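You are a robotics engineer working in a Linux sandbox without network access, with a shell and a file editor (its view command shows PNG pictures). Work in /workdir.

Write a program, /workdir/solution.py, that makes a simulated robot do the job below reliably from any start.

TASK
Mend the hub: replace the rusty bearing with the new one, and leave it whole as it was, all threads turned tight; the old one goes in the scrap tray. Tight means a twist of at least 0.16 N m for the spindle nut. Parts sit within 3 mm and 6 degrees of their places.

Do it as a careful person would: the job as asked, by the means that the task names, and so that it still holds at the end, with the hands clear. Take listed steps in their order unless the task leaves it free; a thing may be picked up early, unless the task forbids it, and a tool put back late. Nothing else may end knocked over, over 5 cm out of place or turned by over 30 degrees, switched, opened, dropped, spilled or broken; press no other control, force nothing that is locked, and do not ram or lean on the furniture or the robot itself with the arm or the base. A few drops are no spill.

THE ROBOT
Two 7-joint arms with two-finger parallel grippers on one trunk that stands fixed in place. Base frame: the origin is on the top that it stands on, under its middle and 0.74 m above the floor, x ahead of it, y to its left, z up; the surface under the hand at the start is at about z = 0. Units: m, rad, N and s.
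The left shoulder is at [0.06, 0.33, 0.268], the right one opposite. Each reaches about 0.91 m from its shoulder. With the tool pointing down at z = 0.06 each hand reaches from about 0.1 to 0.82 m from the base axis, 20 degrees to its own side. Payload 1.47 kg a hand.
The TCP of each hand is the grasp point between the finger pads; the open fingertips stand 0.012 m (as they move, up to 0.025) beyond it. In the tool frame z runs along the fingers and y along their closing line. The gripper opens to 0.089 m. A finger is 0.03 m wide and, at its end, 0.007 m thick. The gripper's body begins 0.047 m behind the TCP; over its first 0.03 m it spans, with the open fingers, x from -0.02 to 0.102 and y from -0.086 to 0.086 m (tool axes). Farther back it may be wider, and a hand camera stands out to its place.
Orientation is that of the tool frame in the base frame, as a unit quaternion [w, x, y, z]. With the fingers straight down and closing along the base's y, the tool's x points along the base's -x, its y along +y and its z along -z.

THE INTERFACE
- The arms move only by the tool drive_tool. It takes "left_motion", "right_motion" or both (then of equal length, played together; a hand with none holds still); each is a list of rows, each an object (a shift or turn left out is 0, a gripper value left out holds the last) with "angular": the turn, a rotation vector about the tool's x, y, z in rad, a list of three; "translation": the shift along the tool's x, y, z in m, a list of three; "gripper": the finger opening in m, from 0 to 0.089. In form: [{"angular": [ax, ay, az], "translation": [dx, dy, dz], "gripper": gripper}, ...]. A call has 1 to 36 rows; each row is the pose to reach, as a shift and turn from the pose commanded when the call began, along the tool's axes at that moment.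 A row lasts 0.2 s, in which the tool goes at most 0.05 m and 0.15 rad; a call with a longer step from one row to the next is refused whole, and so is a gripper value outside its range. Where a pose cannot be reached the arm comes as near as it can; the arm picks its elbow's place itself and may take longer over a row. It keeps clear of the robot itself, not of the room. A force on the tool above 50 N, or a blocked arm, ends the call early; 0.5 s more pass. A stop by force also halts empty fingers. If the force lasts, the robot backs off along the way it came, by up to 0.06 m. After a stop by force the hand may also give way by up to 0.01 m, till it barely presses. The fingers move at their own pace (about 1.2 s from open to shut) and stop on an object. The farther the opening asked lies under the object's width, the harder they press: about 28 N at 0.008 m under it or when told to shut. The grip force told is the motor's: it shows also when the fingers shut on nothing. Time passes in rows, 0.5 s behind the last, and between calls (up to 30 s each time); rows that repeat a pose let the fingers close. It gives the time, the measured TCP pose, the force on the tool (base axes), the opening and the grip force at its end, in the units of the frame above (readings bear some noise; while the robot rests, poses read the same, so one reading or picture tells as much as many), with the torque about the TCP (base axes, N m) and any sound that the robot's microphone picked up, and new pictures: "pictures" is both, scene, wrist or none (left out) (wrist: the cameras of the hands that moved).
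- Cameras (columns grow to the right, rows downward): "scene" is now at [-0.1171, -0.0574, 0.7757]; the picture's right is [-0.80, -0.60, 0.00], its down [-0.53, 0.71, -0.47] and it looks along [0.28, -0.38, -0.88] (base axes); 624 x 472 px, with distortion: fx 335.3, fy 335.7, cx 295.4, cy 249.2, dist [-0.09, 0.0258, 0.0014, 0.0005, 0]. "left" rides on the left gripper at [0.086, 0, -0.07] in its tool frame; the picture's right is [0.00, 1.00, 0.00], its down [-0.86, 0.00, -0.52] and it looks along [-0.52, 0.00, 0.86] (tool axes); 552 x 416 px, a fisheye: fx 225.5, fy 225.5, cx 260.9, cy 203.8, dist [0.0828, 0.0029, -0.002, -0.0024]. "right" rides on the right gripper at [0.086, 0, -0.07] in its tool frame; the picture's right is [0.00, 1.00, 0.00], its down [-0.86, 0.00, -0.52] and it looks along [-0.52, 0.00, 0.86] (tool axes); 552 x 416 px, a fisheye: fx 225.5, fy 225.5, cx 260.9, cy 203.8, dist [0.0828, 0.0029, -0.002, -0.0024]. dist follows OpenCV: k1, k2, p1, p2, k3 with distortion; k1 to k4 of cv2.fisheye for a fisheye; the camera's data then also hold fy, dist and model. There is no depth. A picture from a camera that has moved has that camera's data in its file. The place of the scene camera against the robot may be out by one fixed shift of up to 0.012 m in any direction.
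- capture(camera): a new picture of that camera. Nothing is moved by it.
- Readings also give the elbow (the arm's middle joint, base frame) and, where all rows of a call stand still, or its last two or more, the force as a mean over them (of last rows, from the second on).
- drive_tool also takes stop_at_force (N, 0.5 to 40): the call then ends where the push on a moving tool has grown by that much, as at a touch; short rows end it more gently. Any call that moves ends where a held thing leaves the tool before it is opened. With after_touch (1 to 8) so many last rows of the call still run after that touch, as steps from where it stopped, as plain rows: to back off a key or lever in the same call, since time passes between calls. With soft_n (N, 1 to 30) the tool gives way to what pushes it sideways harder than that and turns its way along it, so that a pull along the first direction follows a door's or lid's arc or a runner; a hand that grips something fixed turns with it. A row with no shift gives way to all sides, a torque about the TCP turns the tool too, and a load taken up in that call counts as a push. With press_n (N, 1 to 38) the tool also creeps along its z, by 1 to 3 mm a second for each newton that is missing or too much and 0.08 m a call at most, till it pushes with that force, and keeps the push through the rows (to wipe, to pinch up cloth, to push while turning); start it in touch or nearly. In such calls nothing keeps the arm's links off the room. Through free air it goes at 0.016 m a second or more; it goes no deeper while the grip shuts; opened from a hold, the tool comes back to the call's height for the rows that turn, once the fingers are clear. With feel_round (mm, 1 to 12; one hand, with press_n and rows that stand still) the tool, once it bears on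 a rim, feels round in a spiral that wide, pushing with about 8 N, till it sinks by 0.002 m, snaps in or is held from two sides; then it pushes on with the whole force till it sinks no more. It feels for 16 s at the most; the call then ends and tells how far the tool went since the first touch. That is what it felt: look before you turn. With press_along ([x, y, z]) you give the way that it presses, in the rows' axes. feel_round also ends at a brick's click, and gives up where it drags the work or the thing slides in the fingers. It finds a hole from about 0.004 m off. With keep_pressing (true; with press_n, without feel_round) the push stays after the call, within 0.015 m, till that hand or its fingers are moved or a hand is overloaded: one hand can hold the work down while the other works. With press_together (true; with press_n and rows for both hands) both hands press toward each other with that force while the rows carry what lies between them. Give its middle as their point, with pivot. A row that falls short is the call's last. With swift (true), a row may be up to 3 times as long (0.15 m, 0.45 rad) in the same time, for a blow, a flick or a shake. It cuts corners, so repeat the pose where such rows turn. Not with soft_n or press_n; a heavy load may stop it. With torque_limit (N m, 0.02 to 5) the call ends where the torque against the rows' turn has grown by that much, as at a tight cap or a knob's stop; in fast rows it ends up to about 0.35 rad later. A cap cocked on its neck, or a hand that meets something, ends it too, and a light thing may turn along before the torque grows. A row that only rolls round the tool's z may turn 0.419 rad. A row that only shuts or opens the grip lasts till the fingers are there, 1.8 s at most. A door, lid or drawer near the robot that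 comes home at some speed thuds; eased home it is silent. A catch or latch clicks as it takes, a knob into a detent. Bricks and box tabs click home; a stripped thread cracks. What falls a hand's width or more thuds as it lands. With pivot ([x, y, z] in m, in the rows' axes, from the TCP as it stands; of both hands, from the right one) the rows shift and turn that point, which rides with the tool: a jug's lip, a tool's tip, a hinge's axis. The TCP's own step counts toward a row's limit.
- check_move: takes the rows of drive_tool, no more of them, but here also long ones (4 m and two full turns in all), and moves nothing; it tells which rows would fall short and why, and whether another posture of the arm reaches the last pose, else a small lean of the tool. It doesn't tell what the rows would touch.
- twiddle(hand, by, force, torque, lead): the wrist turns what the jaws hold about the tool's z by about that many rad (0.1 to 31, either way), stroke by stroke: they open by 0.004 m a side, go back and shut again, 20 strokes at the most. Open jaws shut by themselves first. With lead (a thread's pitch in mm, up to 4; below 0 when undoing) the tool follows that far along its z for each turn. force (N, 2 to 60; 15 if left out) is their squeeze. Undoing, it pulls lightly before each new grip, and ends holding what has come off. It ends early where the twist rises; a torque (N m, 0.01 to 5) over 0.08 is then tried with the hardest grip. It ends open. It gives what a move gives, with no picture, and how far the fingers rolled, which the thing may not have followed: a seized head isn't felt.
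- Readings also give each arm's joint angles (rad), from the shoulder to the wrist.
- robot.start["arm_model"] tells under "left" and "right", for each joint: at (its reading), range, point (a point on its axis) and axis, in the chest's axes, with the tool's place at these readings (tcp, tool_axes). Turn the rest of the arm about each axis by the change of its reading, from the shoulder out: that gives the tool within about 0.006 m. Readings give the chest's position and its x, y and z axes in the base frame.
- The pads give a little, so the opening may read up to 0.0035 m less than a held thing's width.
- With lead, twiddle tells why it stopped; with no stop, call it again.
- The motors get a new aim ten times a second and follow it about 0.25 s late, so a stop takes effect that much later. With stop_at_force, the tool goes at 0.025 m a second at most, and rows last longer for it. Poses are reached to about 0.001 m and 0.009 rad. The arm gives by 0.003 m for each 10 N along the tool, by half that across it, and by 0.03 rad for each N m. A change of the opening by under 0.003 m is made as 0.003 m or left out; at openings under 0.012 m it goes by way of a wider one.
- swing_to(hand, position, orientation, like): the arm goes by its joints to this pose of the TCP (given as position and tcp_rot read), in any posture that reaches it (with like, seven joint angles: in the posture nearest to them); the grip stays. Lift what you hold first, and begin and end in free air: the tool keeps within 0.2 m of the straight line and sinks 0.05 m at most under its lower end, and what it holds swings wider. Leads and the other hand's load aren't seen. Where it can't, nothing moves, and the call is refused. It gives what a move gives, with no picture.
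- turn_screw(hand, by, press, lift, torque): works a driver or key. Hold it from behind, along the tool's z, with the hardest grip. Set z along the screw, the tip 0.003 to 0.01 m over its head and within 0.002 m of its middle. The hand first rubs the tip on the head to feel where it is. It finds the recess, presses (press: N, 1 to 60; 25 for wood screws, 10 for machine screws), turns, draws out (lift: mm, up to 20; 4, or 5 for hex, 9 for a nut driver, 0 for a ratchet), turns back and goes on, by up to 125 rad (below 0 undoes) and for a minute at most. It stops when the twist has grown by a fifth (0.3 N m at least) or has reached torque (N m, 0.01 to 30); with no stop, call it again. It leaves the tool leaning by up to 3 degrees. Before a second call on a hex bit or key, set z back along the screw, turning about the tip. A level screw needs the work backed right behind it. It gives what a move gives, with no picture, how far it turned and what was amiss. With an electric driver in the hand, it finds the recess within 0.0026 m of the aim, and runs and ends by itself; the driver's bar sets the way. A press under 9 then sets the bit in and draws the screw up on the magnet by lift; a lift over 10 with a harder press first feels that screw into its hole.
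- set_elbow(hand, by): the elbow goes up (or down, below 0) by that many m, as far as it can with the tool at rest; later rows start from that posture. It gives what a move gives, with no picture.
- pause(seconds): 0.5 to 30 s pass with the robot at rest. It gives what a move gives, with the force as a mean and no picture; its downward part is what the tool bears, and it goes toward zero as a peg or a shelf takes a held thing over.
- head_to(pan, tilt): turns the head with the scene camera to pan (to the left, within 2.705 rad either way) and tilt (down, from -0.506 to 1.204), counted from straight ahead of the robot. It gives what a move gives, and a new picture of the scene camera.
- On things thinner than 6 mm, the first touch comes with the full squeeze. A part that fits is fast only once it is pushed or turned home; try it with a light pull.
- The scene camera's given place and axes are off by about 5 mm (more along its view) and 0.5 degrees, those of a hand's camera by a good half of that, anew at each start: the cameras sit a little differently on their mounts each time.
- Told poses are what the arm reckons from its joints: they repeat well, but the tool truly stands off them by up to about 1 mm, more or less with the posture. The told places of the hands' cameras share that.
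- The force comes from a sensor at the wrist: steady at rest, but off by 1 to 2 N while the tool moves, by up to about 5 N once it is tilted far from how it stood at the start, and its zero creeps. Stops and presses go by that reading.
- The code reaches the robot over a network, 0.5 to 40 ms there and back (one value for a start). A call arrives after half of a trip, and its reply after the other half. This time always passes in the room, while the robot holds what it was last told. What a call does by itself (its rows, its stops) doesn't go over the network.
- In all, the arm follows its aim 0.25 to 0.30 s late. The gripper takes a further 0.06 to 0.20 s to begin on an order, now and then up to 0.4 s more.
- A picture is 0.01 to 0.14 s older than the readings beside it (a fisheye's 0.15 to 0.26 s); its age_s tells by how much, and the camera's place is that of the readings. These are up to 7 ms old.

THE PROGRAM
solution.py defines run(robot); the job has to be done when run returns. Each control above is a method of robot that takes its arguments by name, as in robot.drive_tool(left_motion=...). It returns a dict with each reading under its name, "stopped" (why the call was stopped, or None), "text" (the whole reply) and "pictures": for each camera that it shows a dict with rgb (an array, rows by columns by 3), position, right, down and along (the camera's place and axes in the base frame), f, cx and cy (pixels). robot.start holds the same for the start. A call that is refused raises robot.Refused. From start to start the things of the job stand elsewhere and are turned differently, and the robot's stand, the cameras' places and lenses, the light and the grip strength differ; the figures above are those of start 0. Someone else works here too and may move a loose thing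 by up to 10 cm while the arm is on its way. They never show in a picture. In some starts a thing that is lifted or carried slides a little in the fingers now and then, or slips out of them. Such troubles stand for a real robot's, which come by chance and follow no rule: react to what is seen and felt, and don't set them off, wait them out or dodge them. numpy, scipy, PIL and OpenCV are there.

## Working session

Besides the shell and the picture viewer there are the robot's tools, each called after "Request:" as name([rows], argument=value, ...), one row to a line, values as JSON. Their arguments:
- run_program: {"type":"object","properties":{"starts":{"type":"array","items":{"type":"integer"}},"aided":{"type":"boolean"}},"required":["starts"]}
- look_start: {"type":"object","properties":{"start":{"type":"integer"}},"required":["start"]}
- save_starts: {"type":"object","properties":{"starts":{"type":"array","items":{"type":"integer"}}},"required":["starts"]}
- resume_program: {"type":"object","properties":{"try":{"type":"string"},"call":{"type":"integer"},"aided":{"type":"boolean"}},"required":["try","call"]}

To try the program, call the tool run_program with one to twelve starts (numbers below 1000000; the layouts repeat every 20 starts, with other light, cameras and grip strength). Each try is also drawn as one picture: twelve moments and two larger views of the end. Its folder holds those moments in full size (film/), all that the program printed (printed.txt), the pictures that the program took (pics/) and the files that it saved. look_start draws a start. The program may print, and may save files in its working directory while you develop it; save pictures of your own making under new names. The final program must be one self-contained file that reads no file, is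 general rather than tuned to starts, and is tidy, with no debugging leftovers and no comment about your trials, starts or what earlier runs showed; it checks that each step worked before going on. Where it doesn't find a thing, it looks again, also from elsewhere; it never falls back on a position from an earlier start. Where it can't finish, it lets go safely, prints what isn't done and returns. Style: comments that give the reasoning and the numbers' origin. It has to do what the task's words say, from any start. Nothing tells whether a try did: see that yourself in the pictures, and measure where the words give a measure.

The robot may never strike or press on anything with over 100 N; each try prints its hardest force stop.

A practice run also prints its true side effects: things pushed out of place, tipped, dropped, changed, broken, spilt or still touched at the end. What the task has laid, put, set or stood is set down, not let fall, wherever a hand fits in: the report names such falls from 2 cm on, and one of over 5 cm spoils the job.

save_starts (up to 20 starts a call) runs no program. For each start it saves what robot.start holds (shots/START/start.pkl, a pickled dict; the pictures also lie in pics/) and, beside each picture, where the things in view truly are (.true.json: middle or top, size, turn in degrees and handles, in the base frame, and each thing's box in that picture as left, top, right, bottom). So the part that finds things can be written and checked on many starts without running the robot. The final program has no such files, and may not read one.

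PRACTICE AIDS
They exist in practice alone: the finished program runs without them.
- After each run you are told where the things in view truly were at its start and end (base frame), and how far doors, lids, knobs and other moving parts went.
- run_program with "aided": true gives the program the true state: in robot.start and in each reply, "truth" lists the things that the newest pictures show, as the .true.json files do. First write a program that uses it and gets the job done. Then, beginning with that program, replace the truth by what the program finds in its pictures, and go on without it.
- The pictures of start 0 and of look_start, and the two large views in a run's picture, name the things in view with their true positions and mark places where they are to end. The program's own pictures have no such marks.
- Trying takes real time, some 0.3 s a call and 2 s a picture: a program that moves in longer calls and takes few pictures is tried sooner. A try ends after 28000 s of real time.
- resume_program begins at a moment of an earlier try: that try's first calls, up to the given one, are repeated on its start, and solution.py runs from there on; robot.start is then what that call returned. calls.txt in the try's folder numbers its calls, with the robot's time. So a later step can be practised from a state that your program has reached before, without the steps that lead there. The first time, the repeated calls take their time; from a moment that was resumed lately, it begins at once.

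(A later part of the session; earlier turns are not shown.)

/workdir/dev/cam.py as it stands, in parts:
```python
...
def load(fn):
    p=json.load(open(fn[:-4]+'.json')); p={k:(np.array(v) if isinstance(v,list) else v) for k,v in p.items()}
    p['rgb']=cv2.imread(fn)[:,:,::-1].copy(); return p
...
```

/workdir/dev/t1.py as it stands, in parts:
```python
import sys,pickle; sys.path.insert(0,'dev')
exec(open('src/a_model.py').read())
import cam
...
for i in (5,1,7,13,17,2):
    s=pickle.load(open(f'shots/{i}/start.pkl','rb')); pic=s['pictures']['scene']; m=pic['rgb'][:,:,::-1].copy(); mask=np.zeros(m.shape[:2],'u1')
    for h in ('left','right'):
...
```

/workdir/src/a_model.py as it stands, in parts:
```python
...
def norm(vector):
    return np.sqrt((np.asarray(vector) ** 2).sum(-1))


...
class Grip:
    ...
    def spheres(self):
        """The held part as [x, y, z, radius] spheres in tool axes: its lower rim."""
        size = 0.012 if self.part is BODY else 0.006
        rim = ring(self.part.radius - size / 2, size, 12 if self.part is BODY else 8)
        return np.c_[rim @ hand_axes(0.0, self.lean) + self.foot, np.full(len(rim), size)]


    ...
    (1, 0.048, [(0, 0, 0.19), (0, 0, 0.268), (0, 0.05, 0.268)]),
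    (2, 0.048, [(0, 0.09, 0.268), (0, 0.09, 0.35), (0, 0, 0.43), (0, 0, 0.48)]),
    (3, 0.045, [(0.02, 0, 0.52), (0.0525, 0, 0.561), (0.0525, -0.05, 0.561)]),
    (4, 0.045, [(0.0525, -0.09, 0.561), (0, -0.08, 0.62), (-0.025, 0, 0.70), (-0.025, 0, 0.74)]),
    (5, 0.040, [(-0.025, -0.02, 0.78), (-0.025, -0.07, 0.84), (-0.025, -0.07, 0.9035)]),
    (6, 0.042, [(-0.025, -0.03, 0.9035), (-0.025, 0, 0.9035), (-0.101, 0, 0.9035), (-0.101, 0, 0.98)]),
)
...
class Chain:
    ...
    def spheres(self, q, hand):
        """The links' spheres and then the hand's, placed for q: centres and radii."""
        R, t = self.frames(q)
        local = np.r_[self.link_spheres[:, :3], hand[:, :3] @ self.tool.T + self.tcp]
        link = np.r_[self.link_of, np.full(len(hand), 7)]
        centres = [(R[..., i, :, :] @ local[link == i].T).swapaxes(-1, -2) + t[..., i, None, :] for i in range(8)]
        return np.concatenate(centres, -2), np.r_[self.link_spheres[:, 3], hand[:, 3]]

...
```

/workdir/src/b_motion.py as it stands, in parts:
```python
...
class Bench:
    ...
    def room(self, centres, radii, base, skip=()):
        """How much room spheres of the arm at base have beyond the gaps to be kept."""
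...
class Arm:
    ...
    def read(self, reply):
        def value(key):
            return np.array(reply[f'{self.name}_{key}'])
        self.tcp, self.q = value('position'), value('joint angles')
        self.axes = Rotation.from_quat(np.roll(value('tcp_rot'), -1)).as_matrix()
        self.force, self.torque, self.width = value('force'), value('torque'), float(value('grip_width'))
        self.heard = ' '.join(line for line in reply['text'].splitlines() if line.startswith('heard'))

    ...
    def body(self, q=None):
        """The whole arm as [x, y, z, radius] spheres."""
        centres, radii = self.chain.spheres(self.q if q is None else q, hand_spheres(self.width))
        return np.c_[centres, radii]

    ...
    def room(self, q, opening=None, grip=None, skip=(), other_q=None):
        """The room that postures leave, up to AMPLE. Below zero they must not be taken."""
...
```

Request:
run_program(starts=[10,11,12,13,14,15,16,17,18,19], aided=true)

```text
start 10: the program ran to its end; ended at 8 s after 5 calls; force stops 0; side effects: none; picture: runs/021_start10/film.png
truly, at the start (base frame, m): new bearing middle [0.35, -0.258, 0.01], turned 46.0 degrees; alloy hub body middle [0.196, -0.165, 0.053], turned -45.0 degrees; grease cap middle [0.196, -0.165, 0.102], turned -45.0 degrees; scrap tray top [0.275, -0.419, 0.004], turned -13.0 degrees; scrap tray middle [0.275, -0.419, 0.015], turned -13.0 degrees; trailer hub leaflet middle [0.461, -0.072, 0.133], turned -44.0 degrees
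truly, at the end (base frame, m): new bearing middle [0.35, -0.258, 0.01], turned 46.0 degrees; alloy hub body middle [0.196, -0.165, 0.053], turned -45.0 degrees; grease cap middle [0.196, -0.165, 0.102], turned -45.0 degrees; scrap tray top [0.275, -0.419, 0.004], turned -13.0 degrees; scrap tray middle [0.275, -0.419, 0.015], turned -13.0 degrees; trailer hub leaflet middle [0.461, -0.072, 0.133], turned -44.0 degrees
8.0

start 11: the program ran to its end; ended at 8 s after 5 calls; force stops 0; side effects: none; picture: runs/021_start11/film.png
truly, at the start (base frame, m): new bearing middle [0.218, 0.117, 0.01], turned 59.0 degrees; alloy hub body middle [0.222, 0.245, 0.053], turned -90.0 degrees; grease cap middle [0.222, 0.245, 0.102], turned -90.0 degrees; scrap tray top [0.162, -0.056, 0.004], turned -94.0 degrees; trailer hub leaflet middle [0.57, 0.35, 0.133], turned -75.0 degrees
truly, at the end (base frame, m): new bearing middle [0.218, 0.117, 0.01], turned 59.0 degrees; alloy hub body middle [0.222, 0.245, 0.053], turned -90.0 degrees; grease cap middle [0.222, 0.245, 0.102], turned -90.0 degrees; scrap tray top [0.162, -0.056, 0.004], turned -94.0 degrees; trailer hub leaflet middle [0.57, 0.35, 0.133], turned -75.0 degrees
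8.3

start 12: the program ran to its end; ended at 8 s after 5 calls; force stops 0; side effects: none; picture: runs/021_start12/film.png
truly, at the start (base frame, m): new bearing middle [0.354, -0.334, 0.01], turned -57.0 degrees; alloy hub body middle [0.267, -0.236, 0.053], turned -45.0 degrees; grease cap middle [0.267, -0.236, 0.102], turned -45.0 degrees; scrap tray top [0.482, -0.439, 0.004], turned -29.0 degrees; trailer hub leaflet middle [0.378, 0.02, 0.133], turned -47.0 degrees; scrap tray middle [0.482, -0.439, 0.015], turned -29.0 degrees
truly, at the end (base frame, m): new bearing middle [0.354, -0.334, 0.01], turned -57.0 degrees; alloy hub body middle [0.267, -0.236, 0.053], turned -45.0 degrees; grease cap middle [0.267, -0.236, 0.102], turned -45.0 degrees; scrap tray top [0.482, -0.439, 0.004], turned -29.0 degrees; trailer hub leaflet middle [0.378, 0.02, 0.133], turned -47.0 degrees; scrap tray middle [0.482, -0.439, 0.015], turned -29.0 degrees
7.9

start 13: the program ran to its end; ended at 8 s after 5 calls; force stops 0; side effects: none; picture: runs/021_start13/film.png
truly, at the start (base frame, m): new bearing middle [0.094, -0.036, 0.01], turned 174.0 degrees; alloy hub body middle [0.122, 0.145, 0.053], turned -90.0 degrees; grease cap middle [0.122, 0.145, 0.102], turned -90.0 degrees; scrap tray top [0.184, -0.175, 0.004], turned -69.0 degrees; trailer hub leaflet middle [0.484, 0.224, 0.133], turned -79.0 degrees
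truly, at the end (base frame, m): new bearing middle [0.094, -0.036, 0.01], turned 174.0 degrees; alloy hub body middle [0.122, 0.145, 0.053], turned -90.0 degrees; grease cap middle [0.122, 0.145, 0.102], turned -90.0 degrees; scrap tray top [0.184, -0.175, 0.004], turned -69.0 degrees; trailer hub leaflet middle [0.484, 0.224, 0.133], turned -79.0 degrees
8.0

start 14: the program ran to its end; ended at 8 s after 5 calls; force stops 0; side effects: none; picture: runs/021_start14/film.png
truly, at the start (base frame, m): new bearing middle [0.287, -0.293, 0.01], turned -87.0 degrees; alloy hub body middle [0.196, -0.165, 0.053], turned -45.0 degrees; grease cap middle [0.196, -0.165, 0.102], turned -45.0 degrees; scrap tray top [0.422, -0.374, 0.004], turned -24.0 degrees; trailer hub leaflet middle [0.419, -0.021, 0.133], turned -37.0 degrees; scrap tray middle [0.422, -0.374, 0.015], turned -24.0 degrees
truly, at the end (base frame, m): new bearing middle [0.287, -0.293, 0.01], turned -87.0 degrees; alloy hub body middle [0.196, -0.165, 0.053], turned -45.0 degrees; grease cap middle [0.196, -0.165, 0.102], turned -45.0 degrees; scrap tray top [0.422, -0.374, 0.004], turned -24.0 degrees; trailer hub leaflet middle [0.419, -0.021, 0.133], turned -37.0 degrees; scrap tray middle [0.422, -0.374, 0.015], turned -24.0 degrees
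8.0

start 15: the program ran to its end; ended at 8 s after 5 calls; force stops 0; side effects: none; picture: runs/021_start15/film.png
truly, at the start (base frame, m): new bearing middle [0.227, -0.396, 0.01], turned -118.0 degrees; alloy hub body middle [0.267, -0.236, 0.053], turned -45.0 degrees; grease cap middle [0.267, -0.236, 0.102], turned -45.0 degrees; scrap tray top [0.457, -0.44, 0.004], turned -37.0 degrees; scrap tray middle [0.457, -0.44, 0.015], turned -37.0 degrees; trailer hub leaflet middle [0.45, -0.047, 0.133], turned -60.0 degrees
truly, at the end (base frame, m): new bearing middle [0.227, -0.396, 0.01], turned -118.0 degrees; alloy hub body middle [0.267, -0.236, 0.053], turned -45.0 degrees; grease cap middle [0.267, -0.236, 0.102], turned -45.0 degrees; scrap tray top [0.457, -0.44, 0.004], turned -37.0 degrees; scrap tray middle [0.457, -0.44, 0.015], turned -37.0 degrees; trailer hub leaflet middle [0.45, -0.047, 0.133], turned -60.0 degrees
7.8

start 16: the program ran to its end; ended at 8 s after 5 calls; force stops 0; side effects: none; picture: runs/021_start16/film.png
truly, at the start (base frame, m): new bearing middle [0.337, -0.253, 0.01], turned 40.0 degrees; alloy hub body middle [0.196, -0.236, 0.053], turned -45.0 degrees; grease cap middle [0.196, -0.236, 0.102], turned -45.0 degrees; scrap tray top [0.368, -0.474, 0.004], turned -34.0 degrees; trailer hub leaflet middle [0.374, 0.032, 0.133], turned -28.0 degrees; scrap tray middle [0.368, -0.474, 0.015], turned -34.0 degrees
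truly, at the end (base frame, m): new bearing middle [0.337, -0.253, 0.01], turned 40.0 degrees; alloy hub body middle [0.196, -0.236, 0.053], turned -45.0 degrees; grease cap middle [0.196, -0.236, 0.102], turned -45.0 degrees; scrap tray top [0.368, -0.474, 0.004], turned -34.0 degrees; trailer hub leaflet middle [0.374, 0.032, 0.133], turned -28.0 degrees; scrap tray middle [0.368, -0.474, 0.015], turned -34.0 degrees
7.7

start 17: the program ran to its end; ended at 8 s after 5 calls; force stops 0; side effects: none; picture: runs/021_start17/film.png
truly, at the start (base frame, m): new bearing middle [0.13, -0.024, 0.01], turned 119.0 degrees; alloy hub body middle [0.172, 0.095, 0.053], turned -90.0 degrees; grease cap middle [0.172, 0.095, 0.102], turned -90.0 degrees; scrap tray top [0.199, -0.19, 0.004], turned -54.0 degrees; trailer hub leaflet middle [0.514, 0.081, 0.133], turned -83.0 degrees; scrap tray middle [0.199, -0.19, 0.015], turned -54.0 degrees
truly, at the end (base frame, m): new bearing middle [0.13, -0.024, 0.01], turned 119.0 degrees; alloy hub body middle [0.172, 0.095, 0.053], turned -90.0 degrees; grease cap middle [0.172, 0.095, 0.102], turned -90.0 degrees; scrap tray top [0.199, -0.19, 0.004], turned -54.0 degrees; trailer hub leaflet middle [0.514, 0.081, 0.133], turned -83.0 degrees; scrap tray middle [0.199, -0.19, 0.015], turned -54.0 degrees
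8.1

start 18: the program ran to its end; ended at 8 s after 5 calls; force stops 0; side effects: none; picture: runs/021_start18/film.png
truly, at the start (base frame, m): new bearing middle [0.389, -0.359, 0.01], turned -69.0 degrees; alloy hub body middle [0.267, -0.236, 0.053], turned -45.0 degrees; grease cap middle [0.267, -0.236, 0.102], turned -45.0 degrees; scrap tray top [0.421, -0.517, 0.004], turned -59.0 degrees; trailer hub leaflet middle [0.342, -0.026, 0.133], turned -51.0 degrees; scrap tray middle [0.421, -0.517, 0.015], turned -59.0 degrees
truly, at the end (base frame, m): new bearing middle [0.389, -0.359, 0.01], turned -69.0 degrees; alloy hub body middle [0.267, -0.236, 0.053], turned -45.0 degrees; grease cap middle [0.267, -0.236, 0.102], turned -45.0 degrees; scrap tray top [0.421, -0.517, 0.004], turned -59.0 degrees; trailer hub leaflet middle [0.342, -0.026, 0.133], turned -51.0 degrees; scrap tray middle [0.421, -0.517, 0.015], turned -59.0 degrees
7.7

start 19: the program ran to its end; ended at 8 s after 5 calls; force stops 0; side effects: none; picture: runs/021_start19/film.png
truly, at the start (base frame, m): new bearing middle [0.32, -0.2, 0.01], turned -31.0 degrees; alloy hub body middle [0.196, -0.165, 0.053], turned -45.0 degrees; grease cap middle [0.196, -0.165, 0.102], turned -45.0 degrees; scrap tray top [0.485, -0.315, 0.004], turned -19.0 degrees; trailer hub leaflet middle [0.357, 0.034, 0.133], turned -46.0 degrees; scrap tray middle [0.485, -0.315, 0.015], turned -19.0 degrees
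truly, at the end (base frame, m): new bearing middle [0.32, -0.2, 0.01], turned -31.0 degrees; alloy hub body middle [0.196, -0.165, 0.053], turned -45.0 degrees; grease cap middle [0.196, -0.165, 0.102], turned -45.0 degrees; scrap tray top [0.485, -0.315, 0.004], turned -19.0 degrees; trailer hub leaflet middle [0.357, 0.034, 0.133], turned -46.0 degrees; scrap tray middle [0.485, -0.315, 0.015], turned -19.0 degrees
8.0
```

```bash
cd /workdir && cat > src/c_vision.py <<'EOF'


# ---------------------------------------------------------------------------------------------
# Pictures
# ---------------------------------------------------------------------------------------------

class View:
    """A picture and the camera that took it."""

    def __init__(self, picture, robot_spheres):
        self.rgb = np.asarray(picture['rgb'], np.float32)
        self.position = np.array(picture['position'])
        self.axes = Rotation.from_matrix(np.array([picture[k] for k in ('right', 'down', 'along')]).T).as_matrix()
        self.focal = np.array([picture['f'], picture.get('fy', picture['f'])])
        self.centre = np.array([picture['cx'], picture['cy']])
        self.dist, self.fisheye = np.array(picture['dist']), picture.get('model') == 'fisheye'
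        self.clear = self.unhidden(robot_spheres)

    def pixels(self, points):
        """Where points show, and whether the lens takes them in."""
        x, y, z = np.moveaxis((points - self.position) @ self.axes, -1, 0)
        k, off = self.dist, np.hypot(x, y) + 1e-9
        angle = np.arctan2(off, z)
        if self.fisheye:
            scale = angle * np.polyval([*k[::-1], 1], angle ** 2) / off
            u, v = x * scale, y * scale
        else:
            a, b = x / np.maximum(z, 1e-3), y / np.maximum(z, 1e-3)
            square = np.minimum(a * a + b * b, 4)
            scale = np.polyval([k[4], k[1], k[0], 1], square)
            u = a * scale + 2 * k[2] * a * b + k[3] * (square + 2 * a * a)
            v = b * scale + 2 * k[3] * a * b + k[2] * (square + 2 * b * b)
        return np.stack([u, v], -1) * self.focal + self.centre, angle < (1.05 if self.fisheye else 0.95)

    def unhidden(self, spheres):
        """An image that is 1 where the robot does not hide the room."""
        height, width = self.rgb.shape[:2]
        grid = np.stack(np.meshgrid(np.arange(1.5, width, 4), np.arange(1.5, height, 4)), -1)
        matrix = np.array([[self.focal[0], 0, self.centre[0]], [0, self.focal[1], self.centre[1]], [0, 0, 1]])
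        undistort = cv2.fisheye.undistortPoints if self.fisheye else cv2.undistortPoints
        rays = np.c_[undistort(grid.reshape(-1, 1, 2), matrix, self.dist)[:, 0], np.ones(grid.size // 2)]
        rays = (rays / norm(rays)[:, None]) @ self.axes.T
        toward, radii = spheres[:, :3] - self.position, spheres[:, 3]
        apart = norm(toward) > radii + 0.025    # all but the camera's own housing
        reach = np.sqrt(norm(toward[apart]) ** 2 - radii[apart] ** 2)
        clear = (rays @ toward[apart].T < reach).all(1).reshape(grid.shape[:2])
        clear = cv2.erode(clear.astype(np.float32), np.ones((3, 3)))
        return cv2.resize(clear, (width, height))

    def sample(self, image, points):
        """An image's values where points show, and whether they do."""
        uv, inside = self.pixels(points)
        shape, uv = uv.shape[:-1], uv.reshape(-1, 2).astype(np.float32)
        uv = np.r_[uv, np.zeros((-len(uv) % 1024, 2), np.float32)].reshape(-1, 1024, 2)    # remap wants short rows
        values, clear = (cv2.remap(source, uv, None, cv2.INTER_LINEAR) for source in (image, self.clear))
        count = inside.size
        values = values.reshape(-1, *image.shape[2:])[:count].reshape(shape + image.shape[2:])
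        return values, inside & (clear.ravel()[:count].reshape(shape) > 0.99)
EOF
cat > dev/lib.py <<'EOF'
import glob,pickle,json,sys
import numpy as np
src=''.join(open(f).read() for f in sorted(glob.glob('/workdir/src/[a-y]_*.py')))
exec(compile(src,'sol','exec'),globals())
def true_things(i):
    th={}
    for f in glob.glob(f'/workdir/shots/{i}/pics/*.true.json'):
        for t in json.load(open(f))['things']:
            if 'centre' in t: th[t['name']]=t
            elif t['name'] not in th: th[t['name']]=dict(t,centre=t['top'])
    return th
class StartOnly:
    def __init__(s,start): s.start=start
def sweep(i):
    return pickle.load(open(glob.glob(f'/workdir/runs/02[01]_start{i}/sweep.pkl')[0],'rb'))
def arms_of(start,bench=None):
    r=StartOnly(start); b=bench or Bench(); L,R=Arm(r,'left',b),Arm(r,'right',b); L.other,R.other=R,L; return L,R
def tile(ims,cols):
    ims=list(ims)
    while len(ims)%cols: ims.append(ims[0]*0)
    return np.vstack([np.hstack(ims[i:i+cols]) for i in range(0,len(ims),cols)])
EOF
cat > dev/v1.py <<'EOF'
exec(open('/workdir/dev/lib.py').read())
import time
ims=[];ims2=[]
xs=np.arange(1.25,-0.45,-0.005); ys=np.arange(1.1,-1.1,-0.005)
G=np.stack([*np.meshgrid(xs,ys,indexing='ij'),np.zeros((len(xs),len(ys)))],-1)
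for i in range(20):
    d=sweep(i); L,R=arms_of(d['start']); t=time.time()
    S=np.r_[L.body(),R.body(),TRUNK]
    acc=np.zeros(G.shape); n=np.zeros(G.shape[:2])
    for r in d['sweep']:
        v=View(r['pictures']['scene'],S); c,ok=v.sample(v.rgb,G); acc+=c*ok[...,None]; n+=ok
    m=acc/np.maximum(n,1)[...,None]
    im=np.clip(m*1.3,0,255).astype('u1')[:,:,::-1].copy(); cv2.putText(im,str(i),(3,20),0,0.7,(0,255,255),2); ims.append(im)
print(time.time()-t)
cv2.imwrite('/workdir/pics/m1.png',tile(ims,4))
EOF
python3 dev/v1.py
```

```text
0.0944819450378418
```

View /workdir/pics/m1.png

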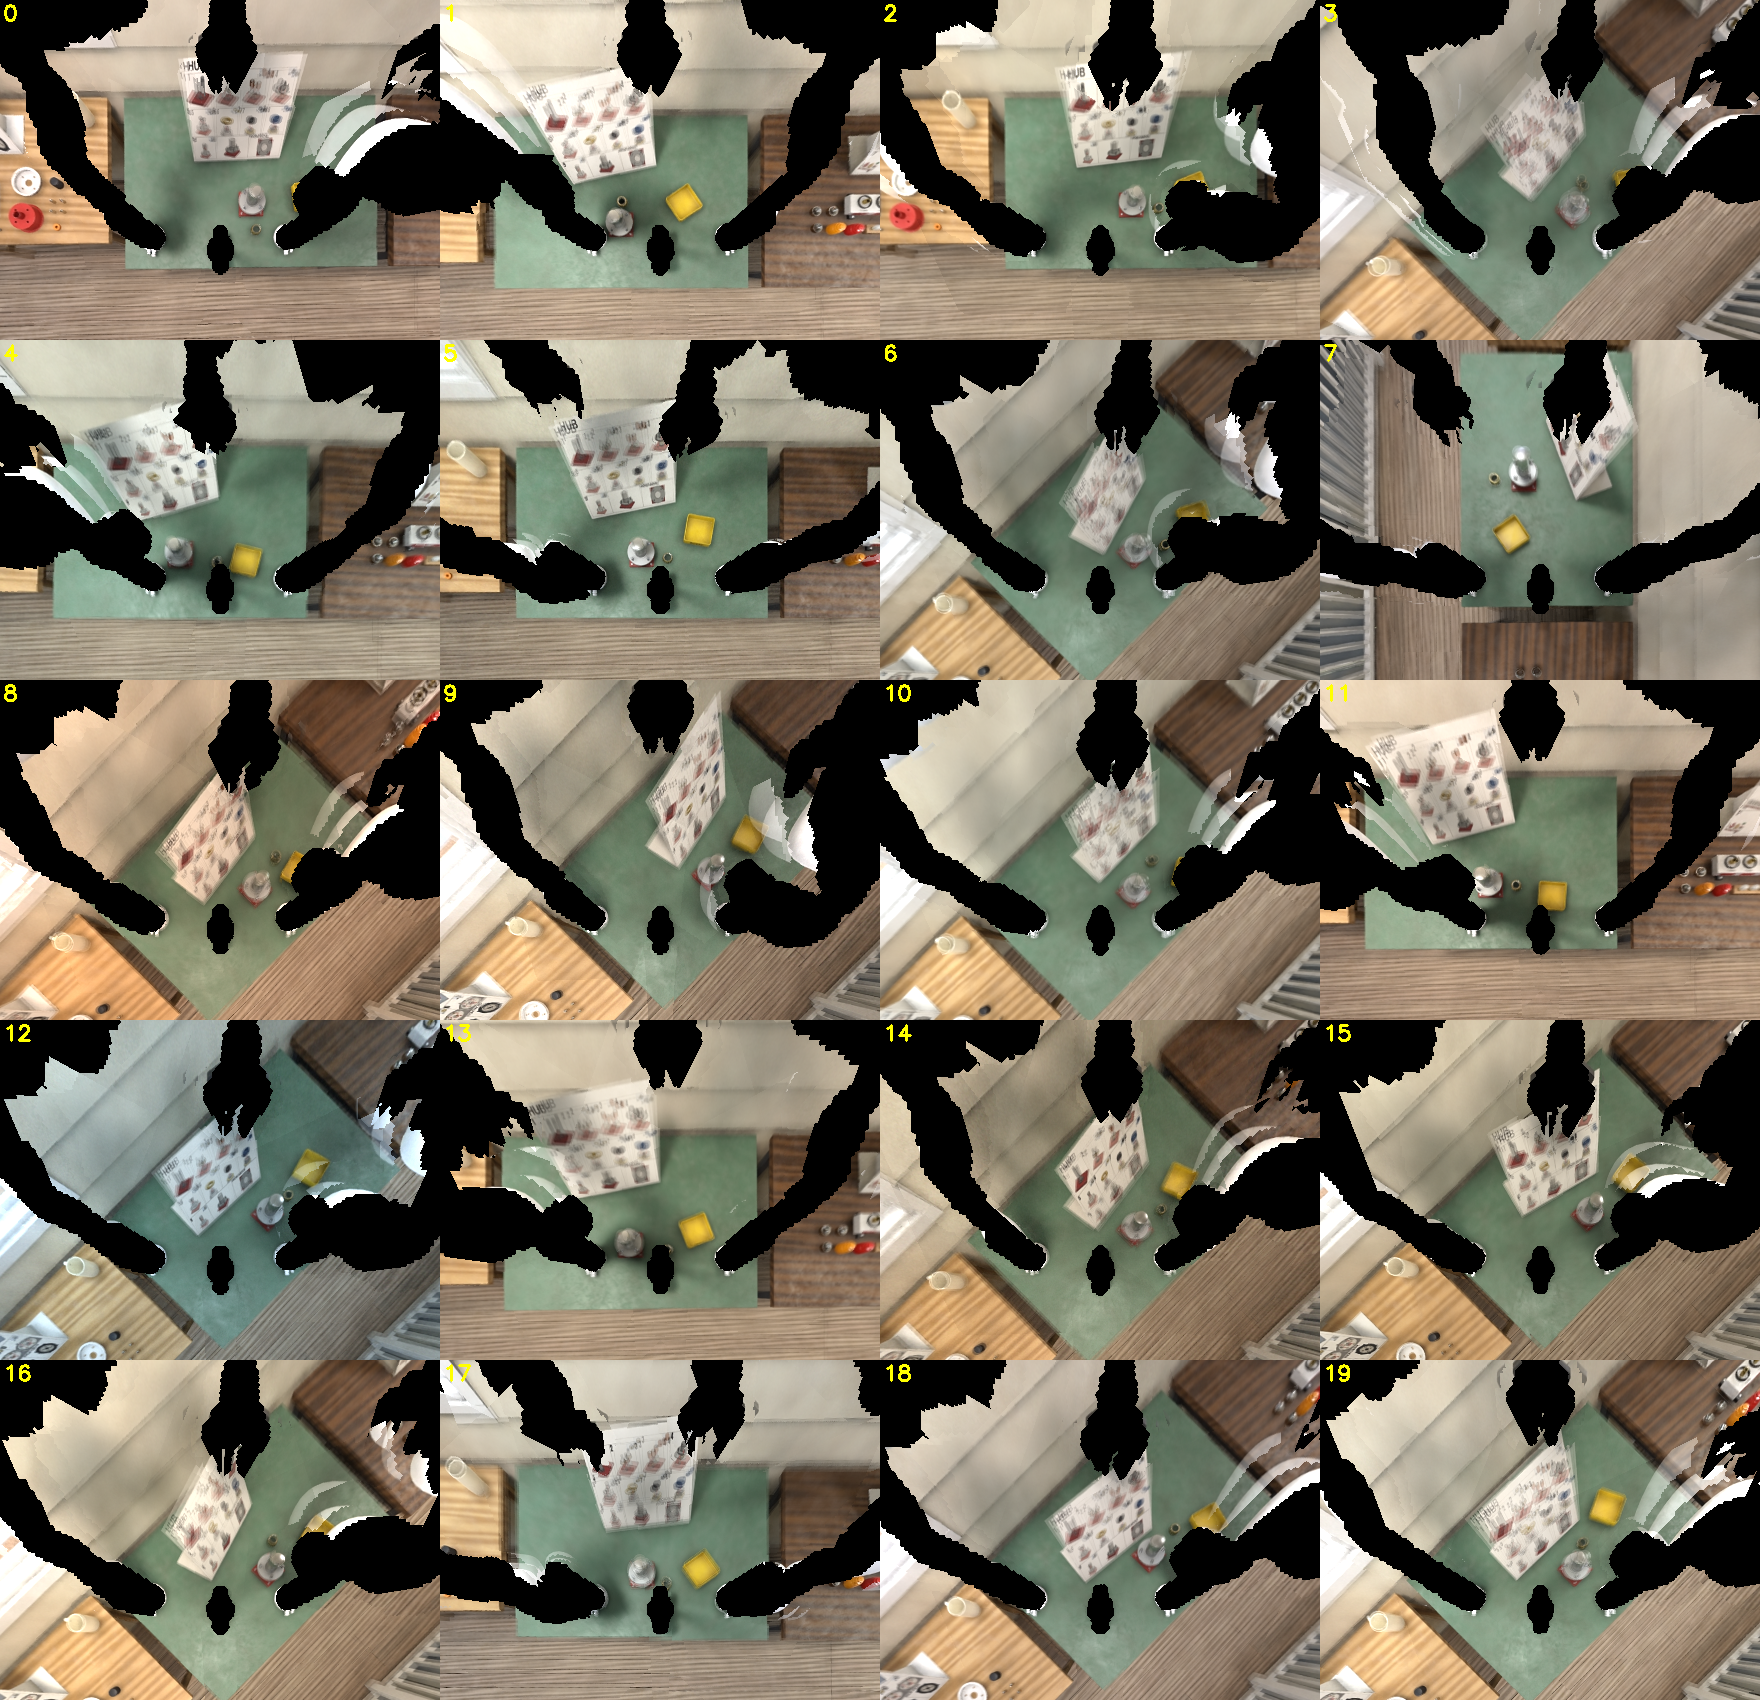

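```bash
cd /workdir && cat > dev/v2.py <<'EOF'
exec(open('/workdir/dev/lib.py').read())
ims=[]
for i,k in ((0,1),(2,1),(9,0),(4,3),(0,4),(5,4),(17,0),(13,4),(1,0)):
    d=sweep(i); L,R=arms_of(d['start'])
    S=np.r_[L.body(),R.body(),TRUNK]
    v=View(d['sweep'][k]['pictures']['scene'],S)
    im=v.rgb.astype('u1')[:,:,::-1].copy()
    for A in (L,R):
        link=np.r_[A.chain.link_of,np.full(len(A.body())-len(A.chain.link_of),7)]
        for s,l in zip(A.body(),link):
            t=s[:3]-v.position; a=np.cross(t,UP); a/=norm(a); b=np.cross(t,a); b/=norm(b)
            an=np.linspace(0,6.283,30); P=s[:3]+s[3]*(np.cos(an)[:,None]*a+np.sin(an)[:,None]*b)
            uv,ok=v.pixels(P)
            if ok.all(): cv2.polylines(im,[uv.astype('i4')],True,[(0,0,255),(0,200,0),(255,0,0),(0,200,255),(255,0,255),(255,200,0),(0,100,200),(0,255,0)][l],1)
    cv2.putText(im,str(i),(3,20),0,0.7,(0,255,255),2); ims.append(im); print(i,L.q,R.q)
cv2.imwrite('/workdir/pics/m1.png',tile(ims,3))
EOF
python3 dev/v2.py
```

```text
0 [ 0.59   0.182  0.134  1.569 -0.024  1.393 -2.414] [-1.066 -0.429  0.443  2.002  0.178  1.532  2.473]
2 [ 9.090e-01 -3.300e-02  6.800e-02  1.580e+00  2.000e-03  1.597e+00
 -2.166e+00] [-0.88  -0.716  0.368  2.243  0.239  1.578  2.545]
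9 [ 0.501  0.164  0.211  1.482 -0.035  1.499 -2.429] [-0.897 -0.791  0.396  2.15   0.281  1.737  2.578]
4 [-0.922 -0.421  0.269  2.161  0.112  1.388  2.447] [ 0.757  0.051  0.087  1.744 -0.005  1.347 -2.297]
0 [ 0.59   0.182  0.134  1.569 -0.024  1.393 -2.414] [-1.066 -0.429  0.443  2.002  0.178  1.532  2.473]
5 [ 1.196 -0.691 -0.627  2.014 -0.386  1.709 -2.512] [ 0.747 -0.236 -0.079  2.051 -0.019  1.326 -2.464]
17 [ 1.098 -0.74  -0.426  2.15  -0.284  1.679 -2.4  ] [ 0.962 -0.337 -0.291  1.958 -0.096  1.506 -2.45 ]
13 [-0.852 -0.564  0.356  2.278  0.19   1.405  2.56 ] [ 0.457  0.126  0.225  1.497 -0.03   1.52  -2.461]
1 [-1.623 -0.262  0.314  1.861  0.08   1.531  1.815] [ 0.606  0.216  0.147  1.531 -0.031  1.4   -2.386]
```

View /workdir/pics/m1.png

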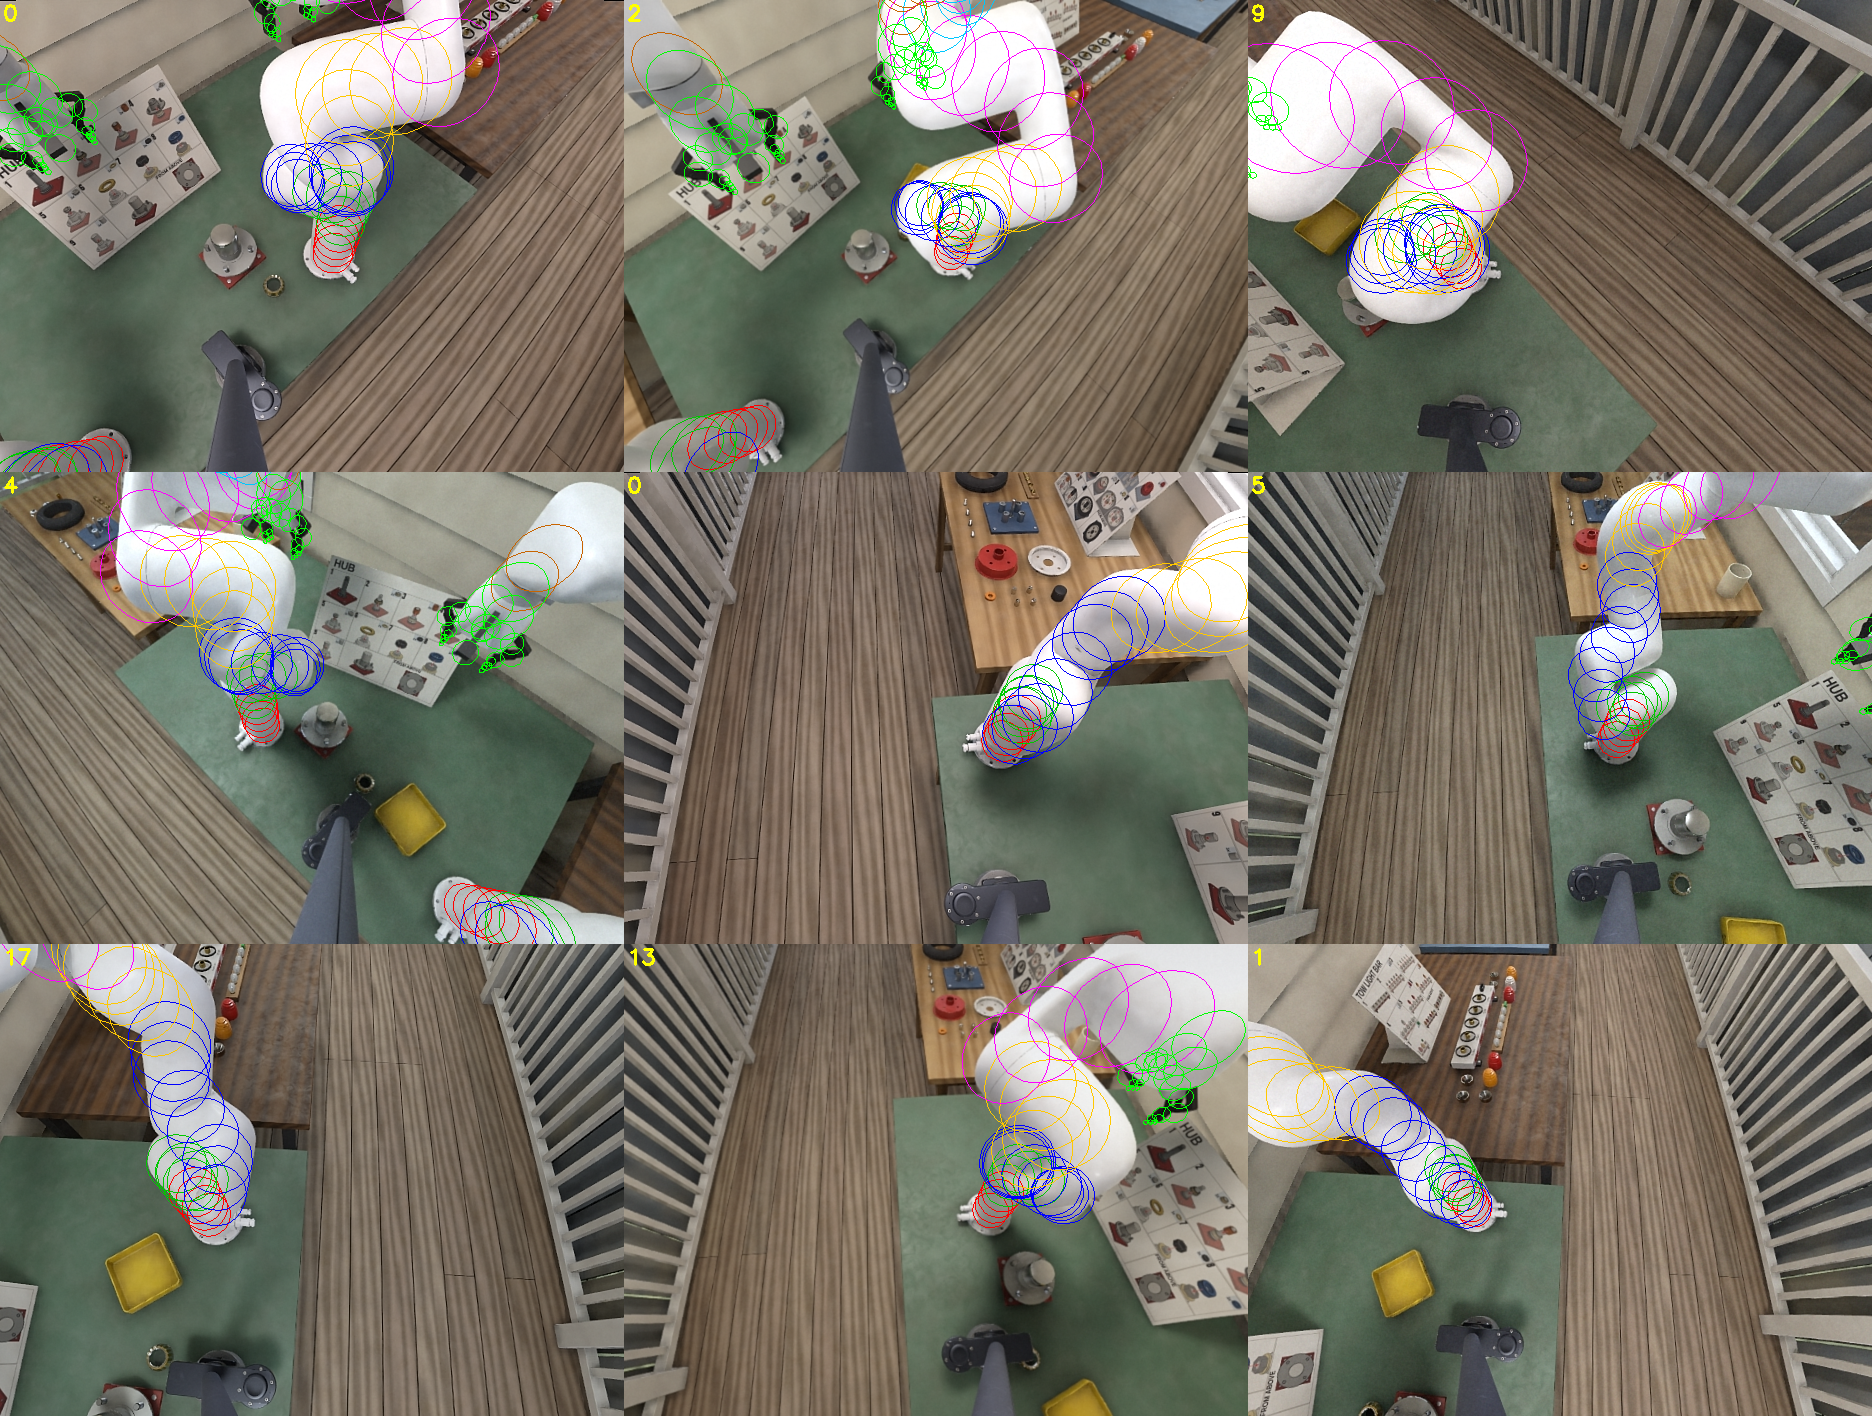

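```bash
cd /workdir && python3 - <<'EOF'
s=open('src/a_model.py').read()
s=s.replace("""    (2, 0.048, [(0, 0.09, 0.268), (0, 0.09, 0.35), (0, 0, 0.43), (0, 0, 0.48)]),
    (3, 0.045, [(0.02, 0, 0.52), (0.0525, 0, 0.561), (0.0525, -0.05, 0.561)]),
    (4, 0.045, [(0.0525, -0.09, 0.561), (0, -0.08, 0.62), (-0.025, 0, 0.70), (-0.025, 0, 0.74)]),
    (5, 0.040, [(-0.025, -0.02, 0.78), (-0.025, -0.07, 0.84), (-0.025, -0.07, 0.9035)]),
""","""    (2, 0.050, [(0, 0.08, 0.268), (0, 0.08, 0.35), (0, 0, 0.39), (0, 0, 0.48)]),
    (3, 0.048, [(0.01, 0.01, 0.52), (0.0525, 0.025, 0.561), (0.0525, -0.04, 0.561)]),
    (4, 0.046, [(0.0525, -0.07, 0.561), (-0.025, -0.06, 0.65), (-0.025, 0.005, 0.66), (-0.025, 0, 0.74)]),
    (5, 0.043, [(-0.025, 0, 0.79), (-0.025, -0.06, 0.83), (-0.025, -0.06, 0.9035)]),
""")
open('src/a_model.py','w').write(s)
EOF
python3 dev/v2.py >/dev/null
```

```text
(no output)
```

View /workdir/pics/m1.png

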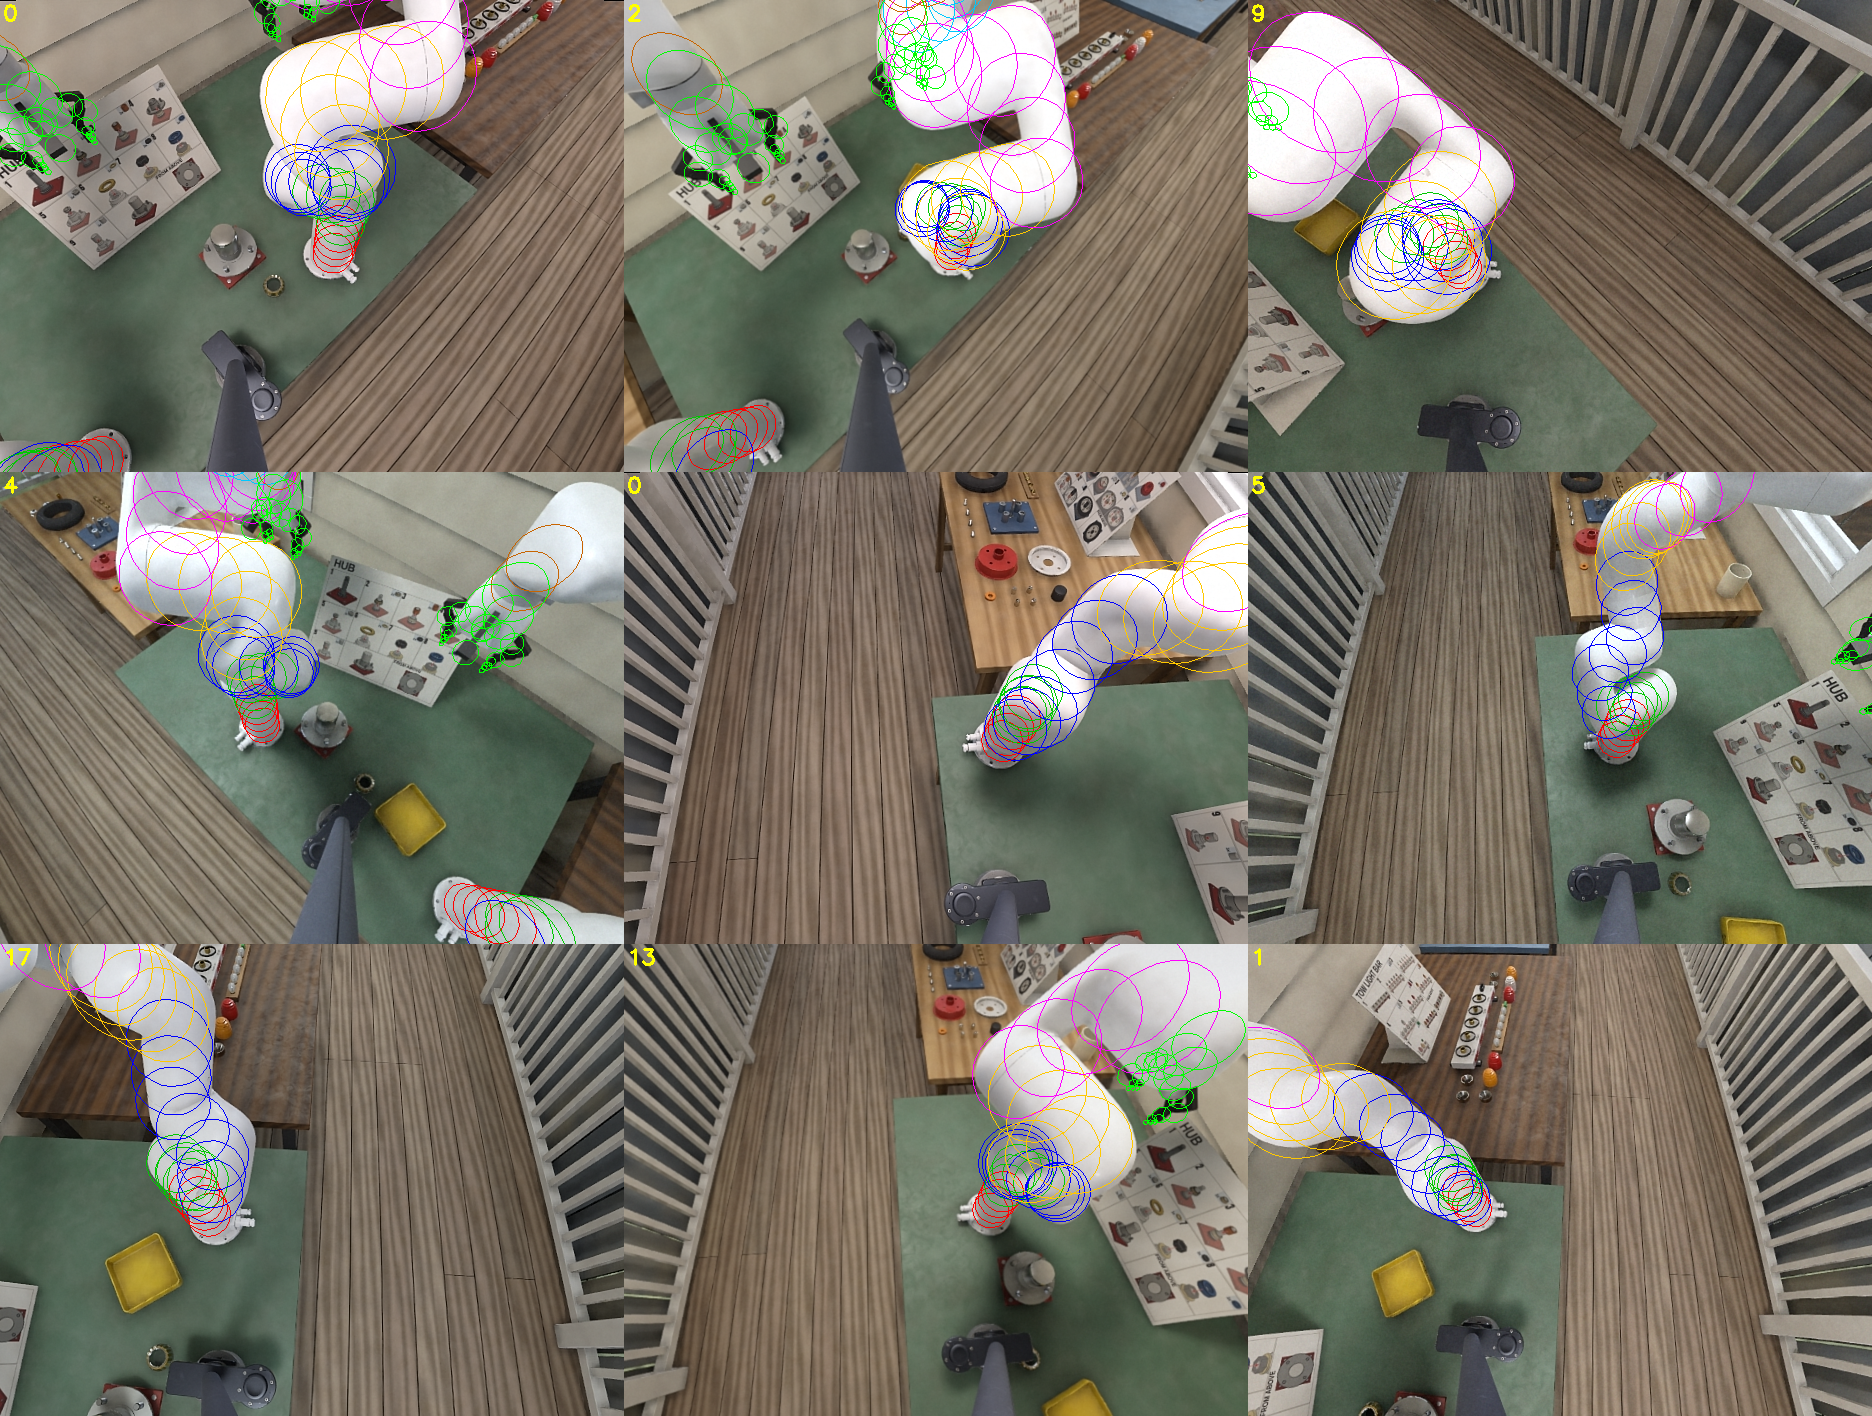

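```bash
cd /workdir && cat > dev/v3.py <<'EOF'
exec(open('/workdir/dev/lib.py').read())
ims=[]
xs=np.arange(0.5,-0.05,-0.005); ys=np.arange(0.3,-0.3,-0.005)
G=np.stack([*np.meshgrid(xs,ys,indexing='ij'),np.zeros((len(xs),len(ys)))],-1)
for i in range(20):
    d=sweep(i); L,R=arms_of(d['start'])
    S=np.r_[L.body(),R.body(),TRUNK]
    for pic in (d['sweep'][2]['pictures']['scene'],d['start']['pictures']['left'],d['start']['pictures']['right']):
        v=View(pic,S)
        lg=np.log(cv2.GaussianBlur(v.rgb,(0,0),1)+4); ch=np.dstack([lg[...,0]-lg[...,1],lg[...,2]-lg[...,1]])
        m=(v.clear>0.99)&(v.rgb.sum(-1)>45)
        H=np.histogram2d(ch[m][:,0],ch[m][:,1],bins=200,range=[[-1,1],[-1.2,0.8]])[0]
        im=cv2.applyColorMap(np.clip(np.log1p(H)*35,0,255).astype('u1'),cv2.COLORMAP_TURBO)
        c,ok=v.sample(ch,G); c0=np.median(c[ok],0) if ok.any() else [0,0]
        cv2.circle(im,(int((c0[1]+1.2)*100),int((c0[0]+1)*100)),15,(255,255,255),1); cv2.circle(im,(120,100),2,(255,255,255),-1)
        cv2.putText(im,str(i),(3,20),0,0.6,(0,255,255),1); ims.append(im)
cv2.imwrite('/workdir/pics/m1.png',tile(ims,9))
EOF
python3 dev/v3.py
```

```text
(no output)
```

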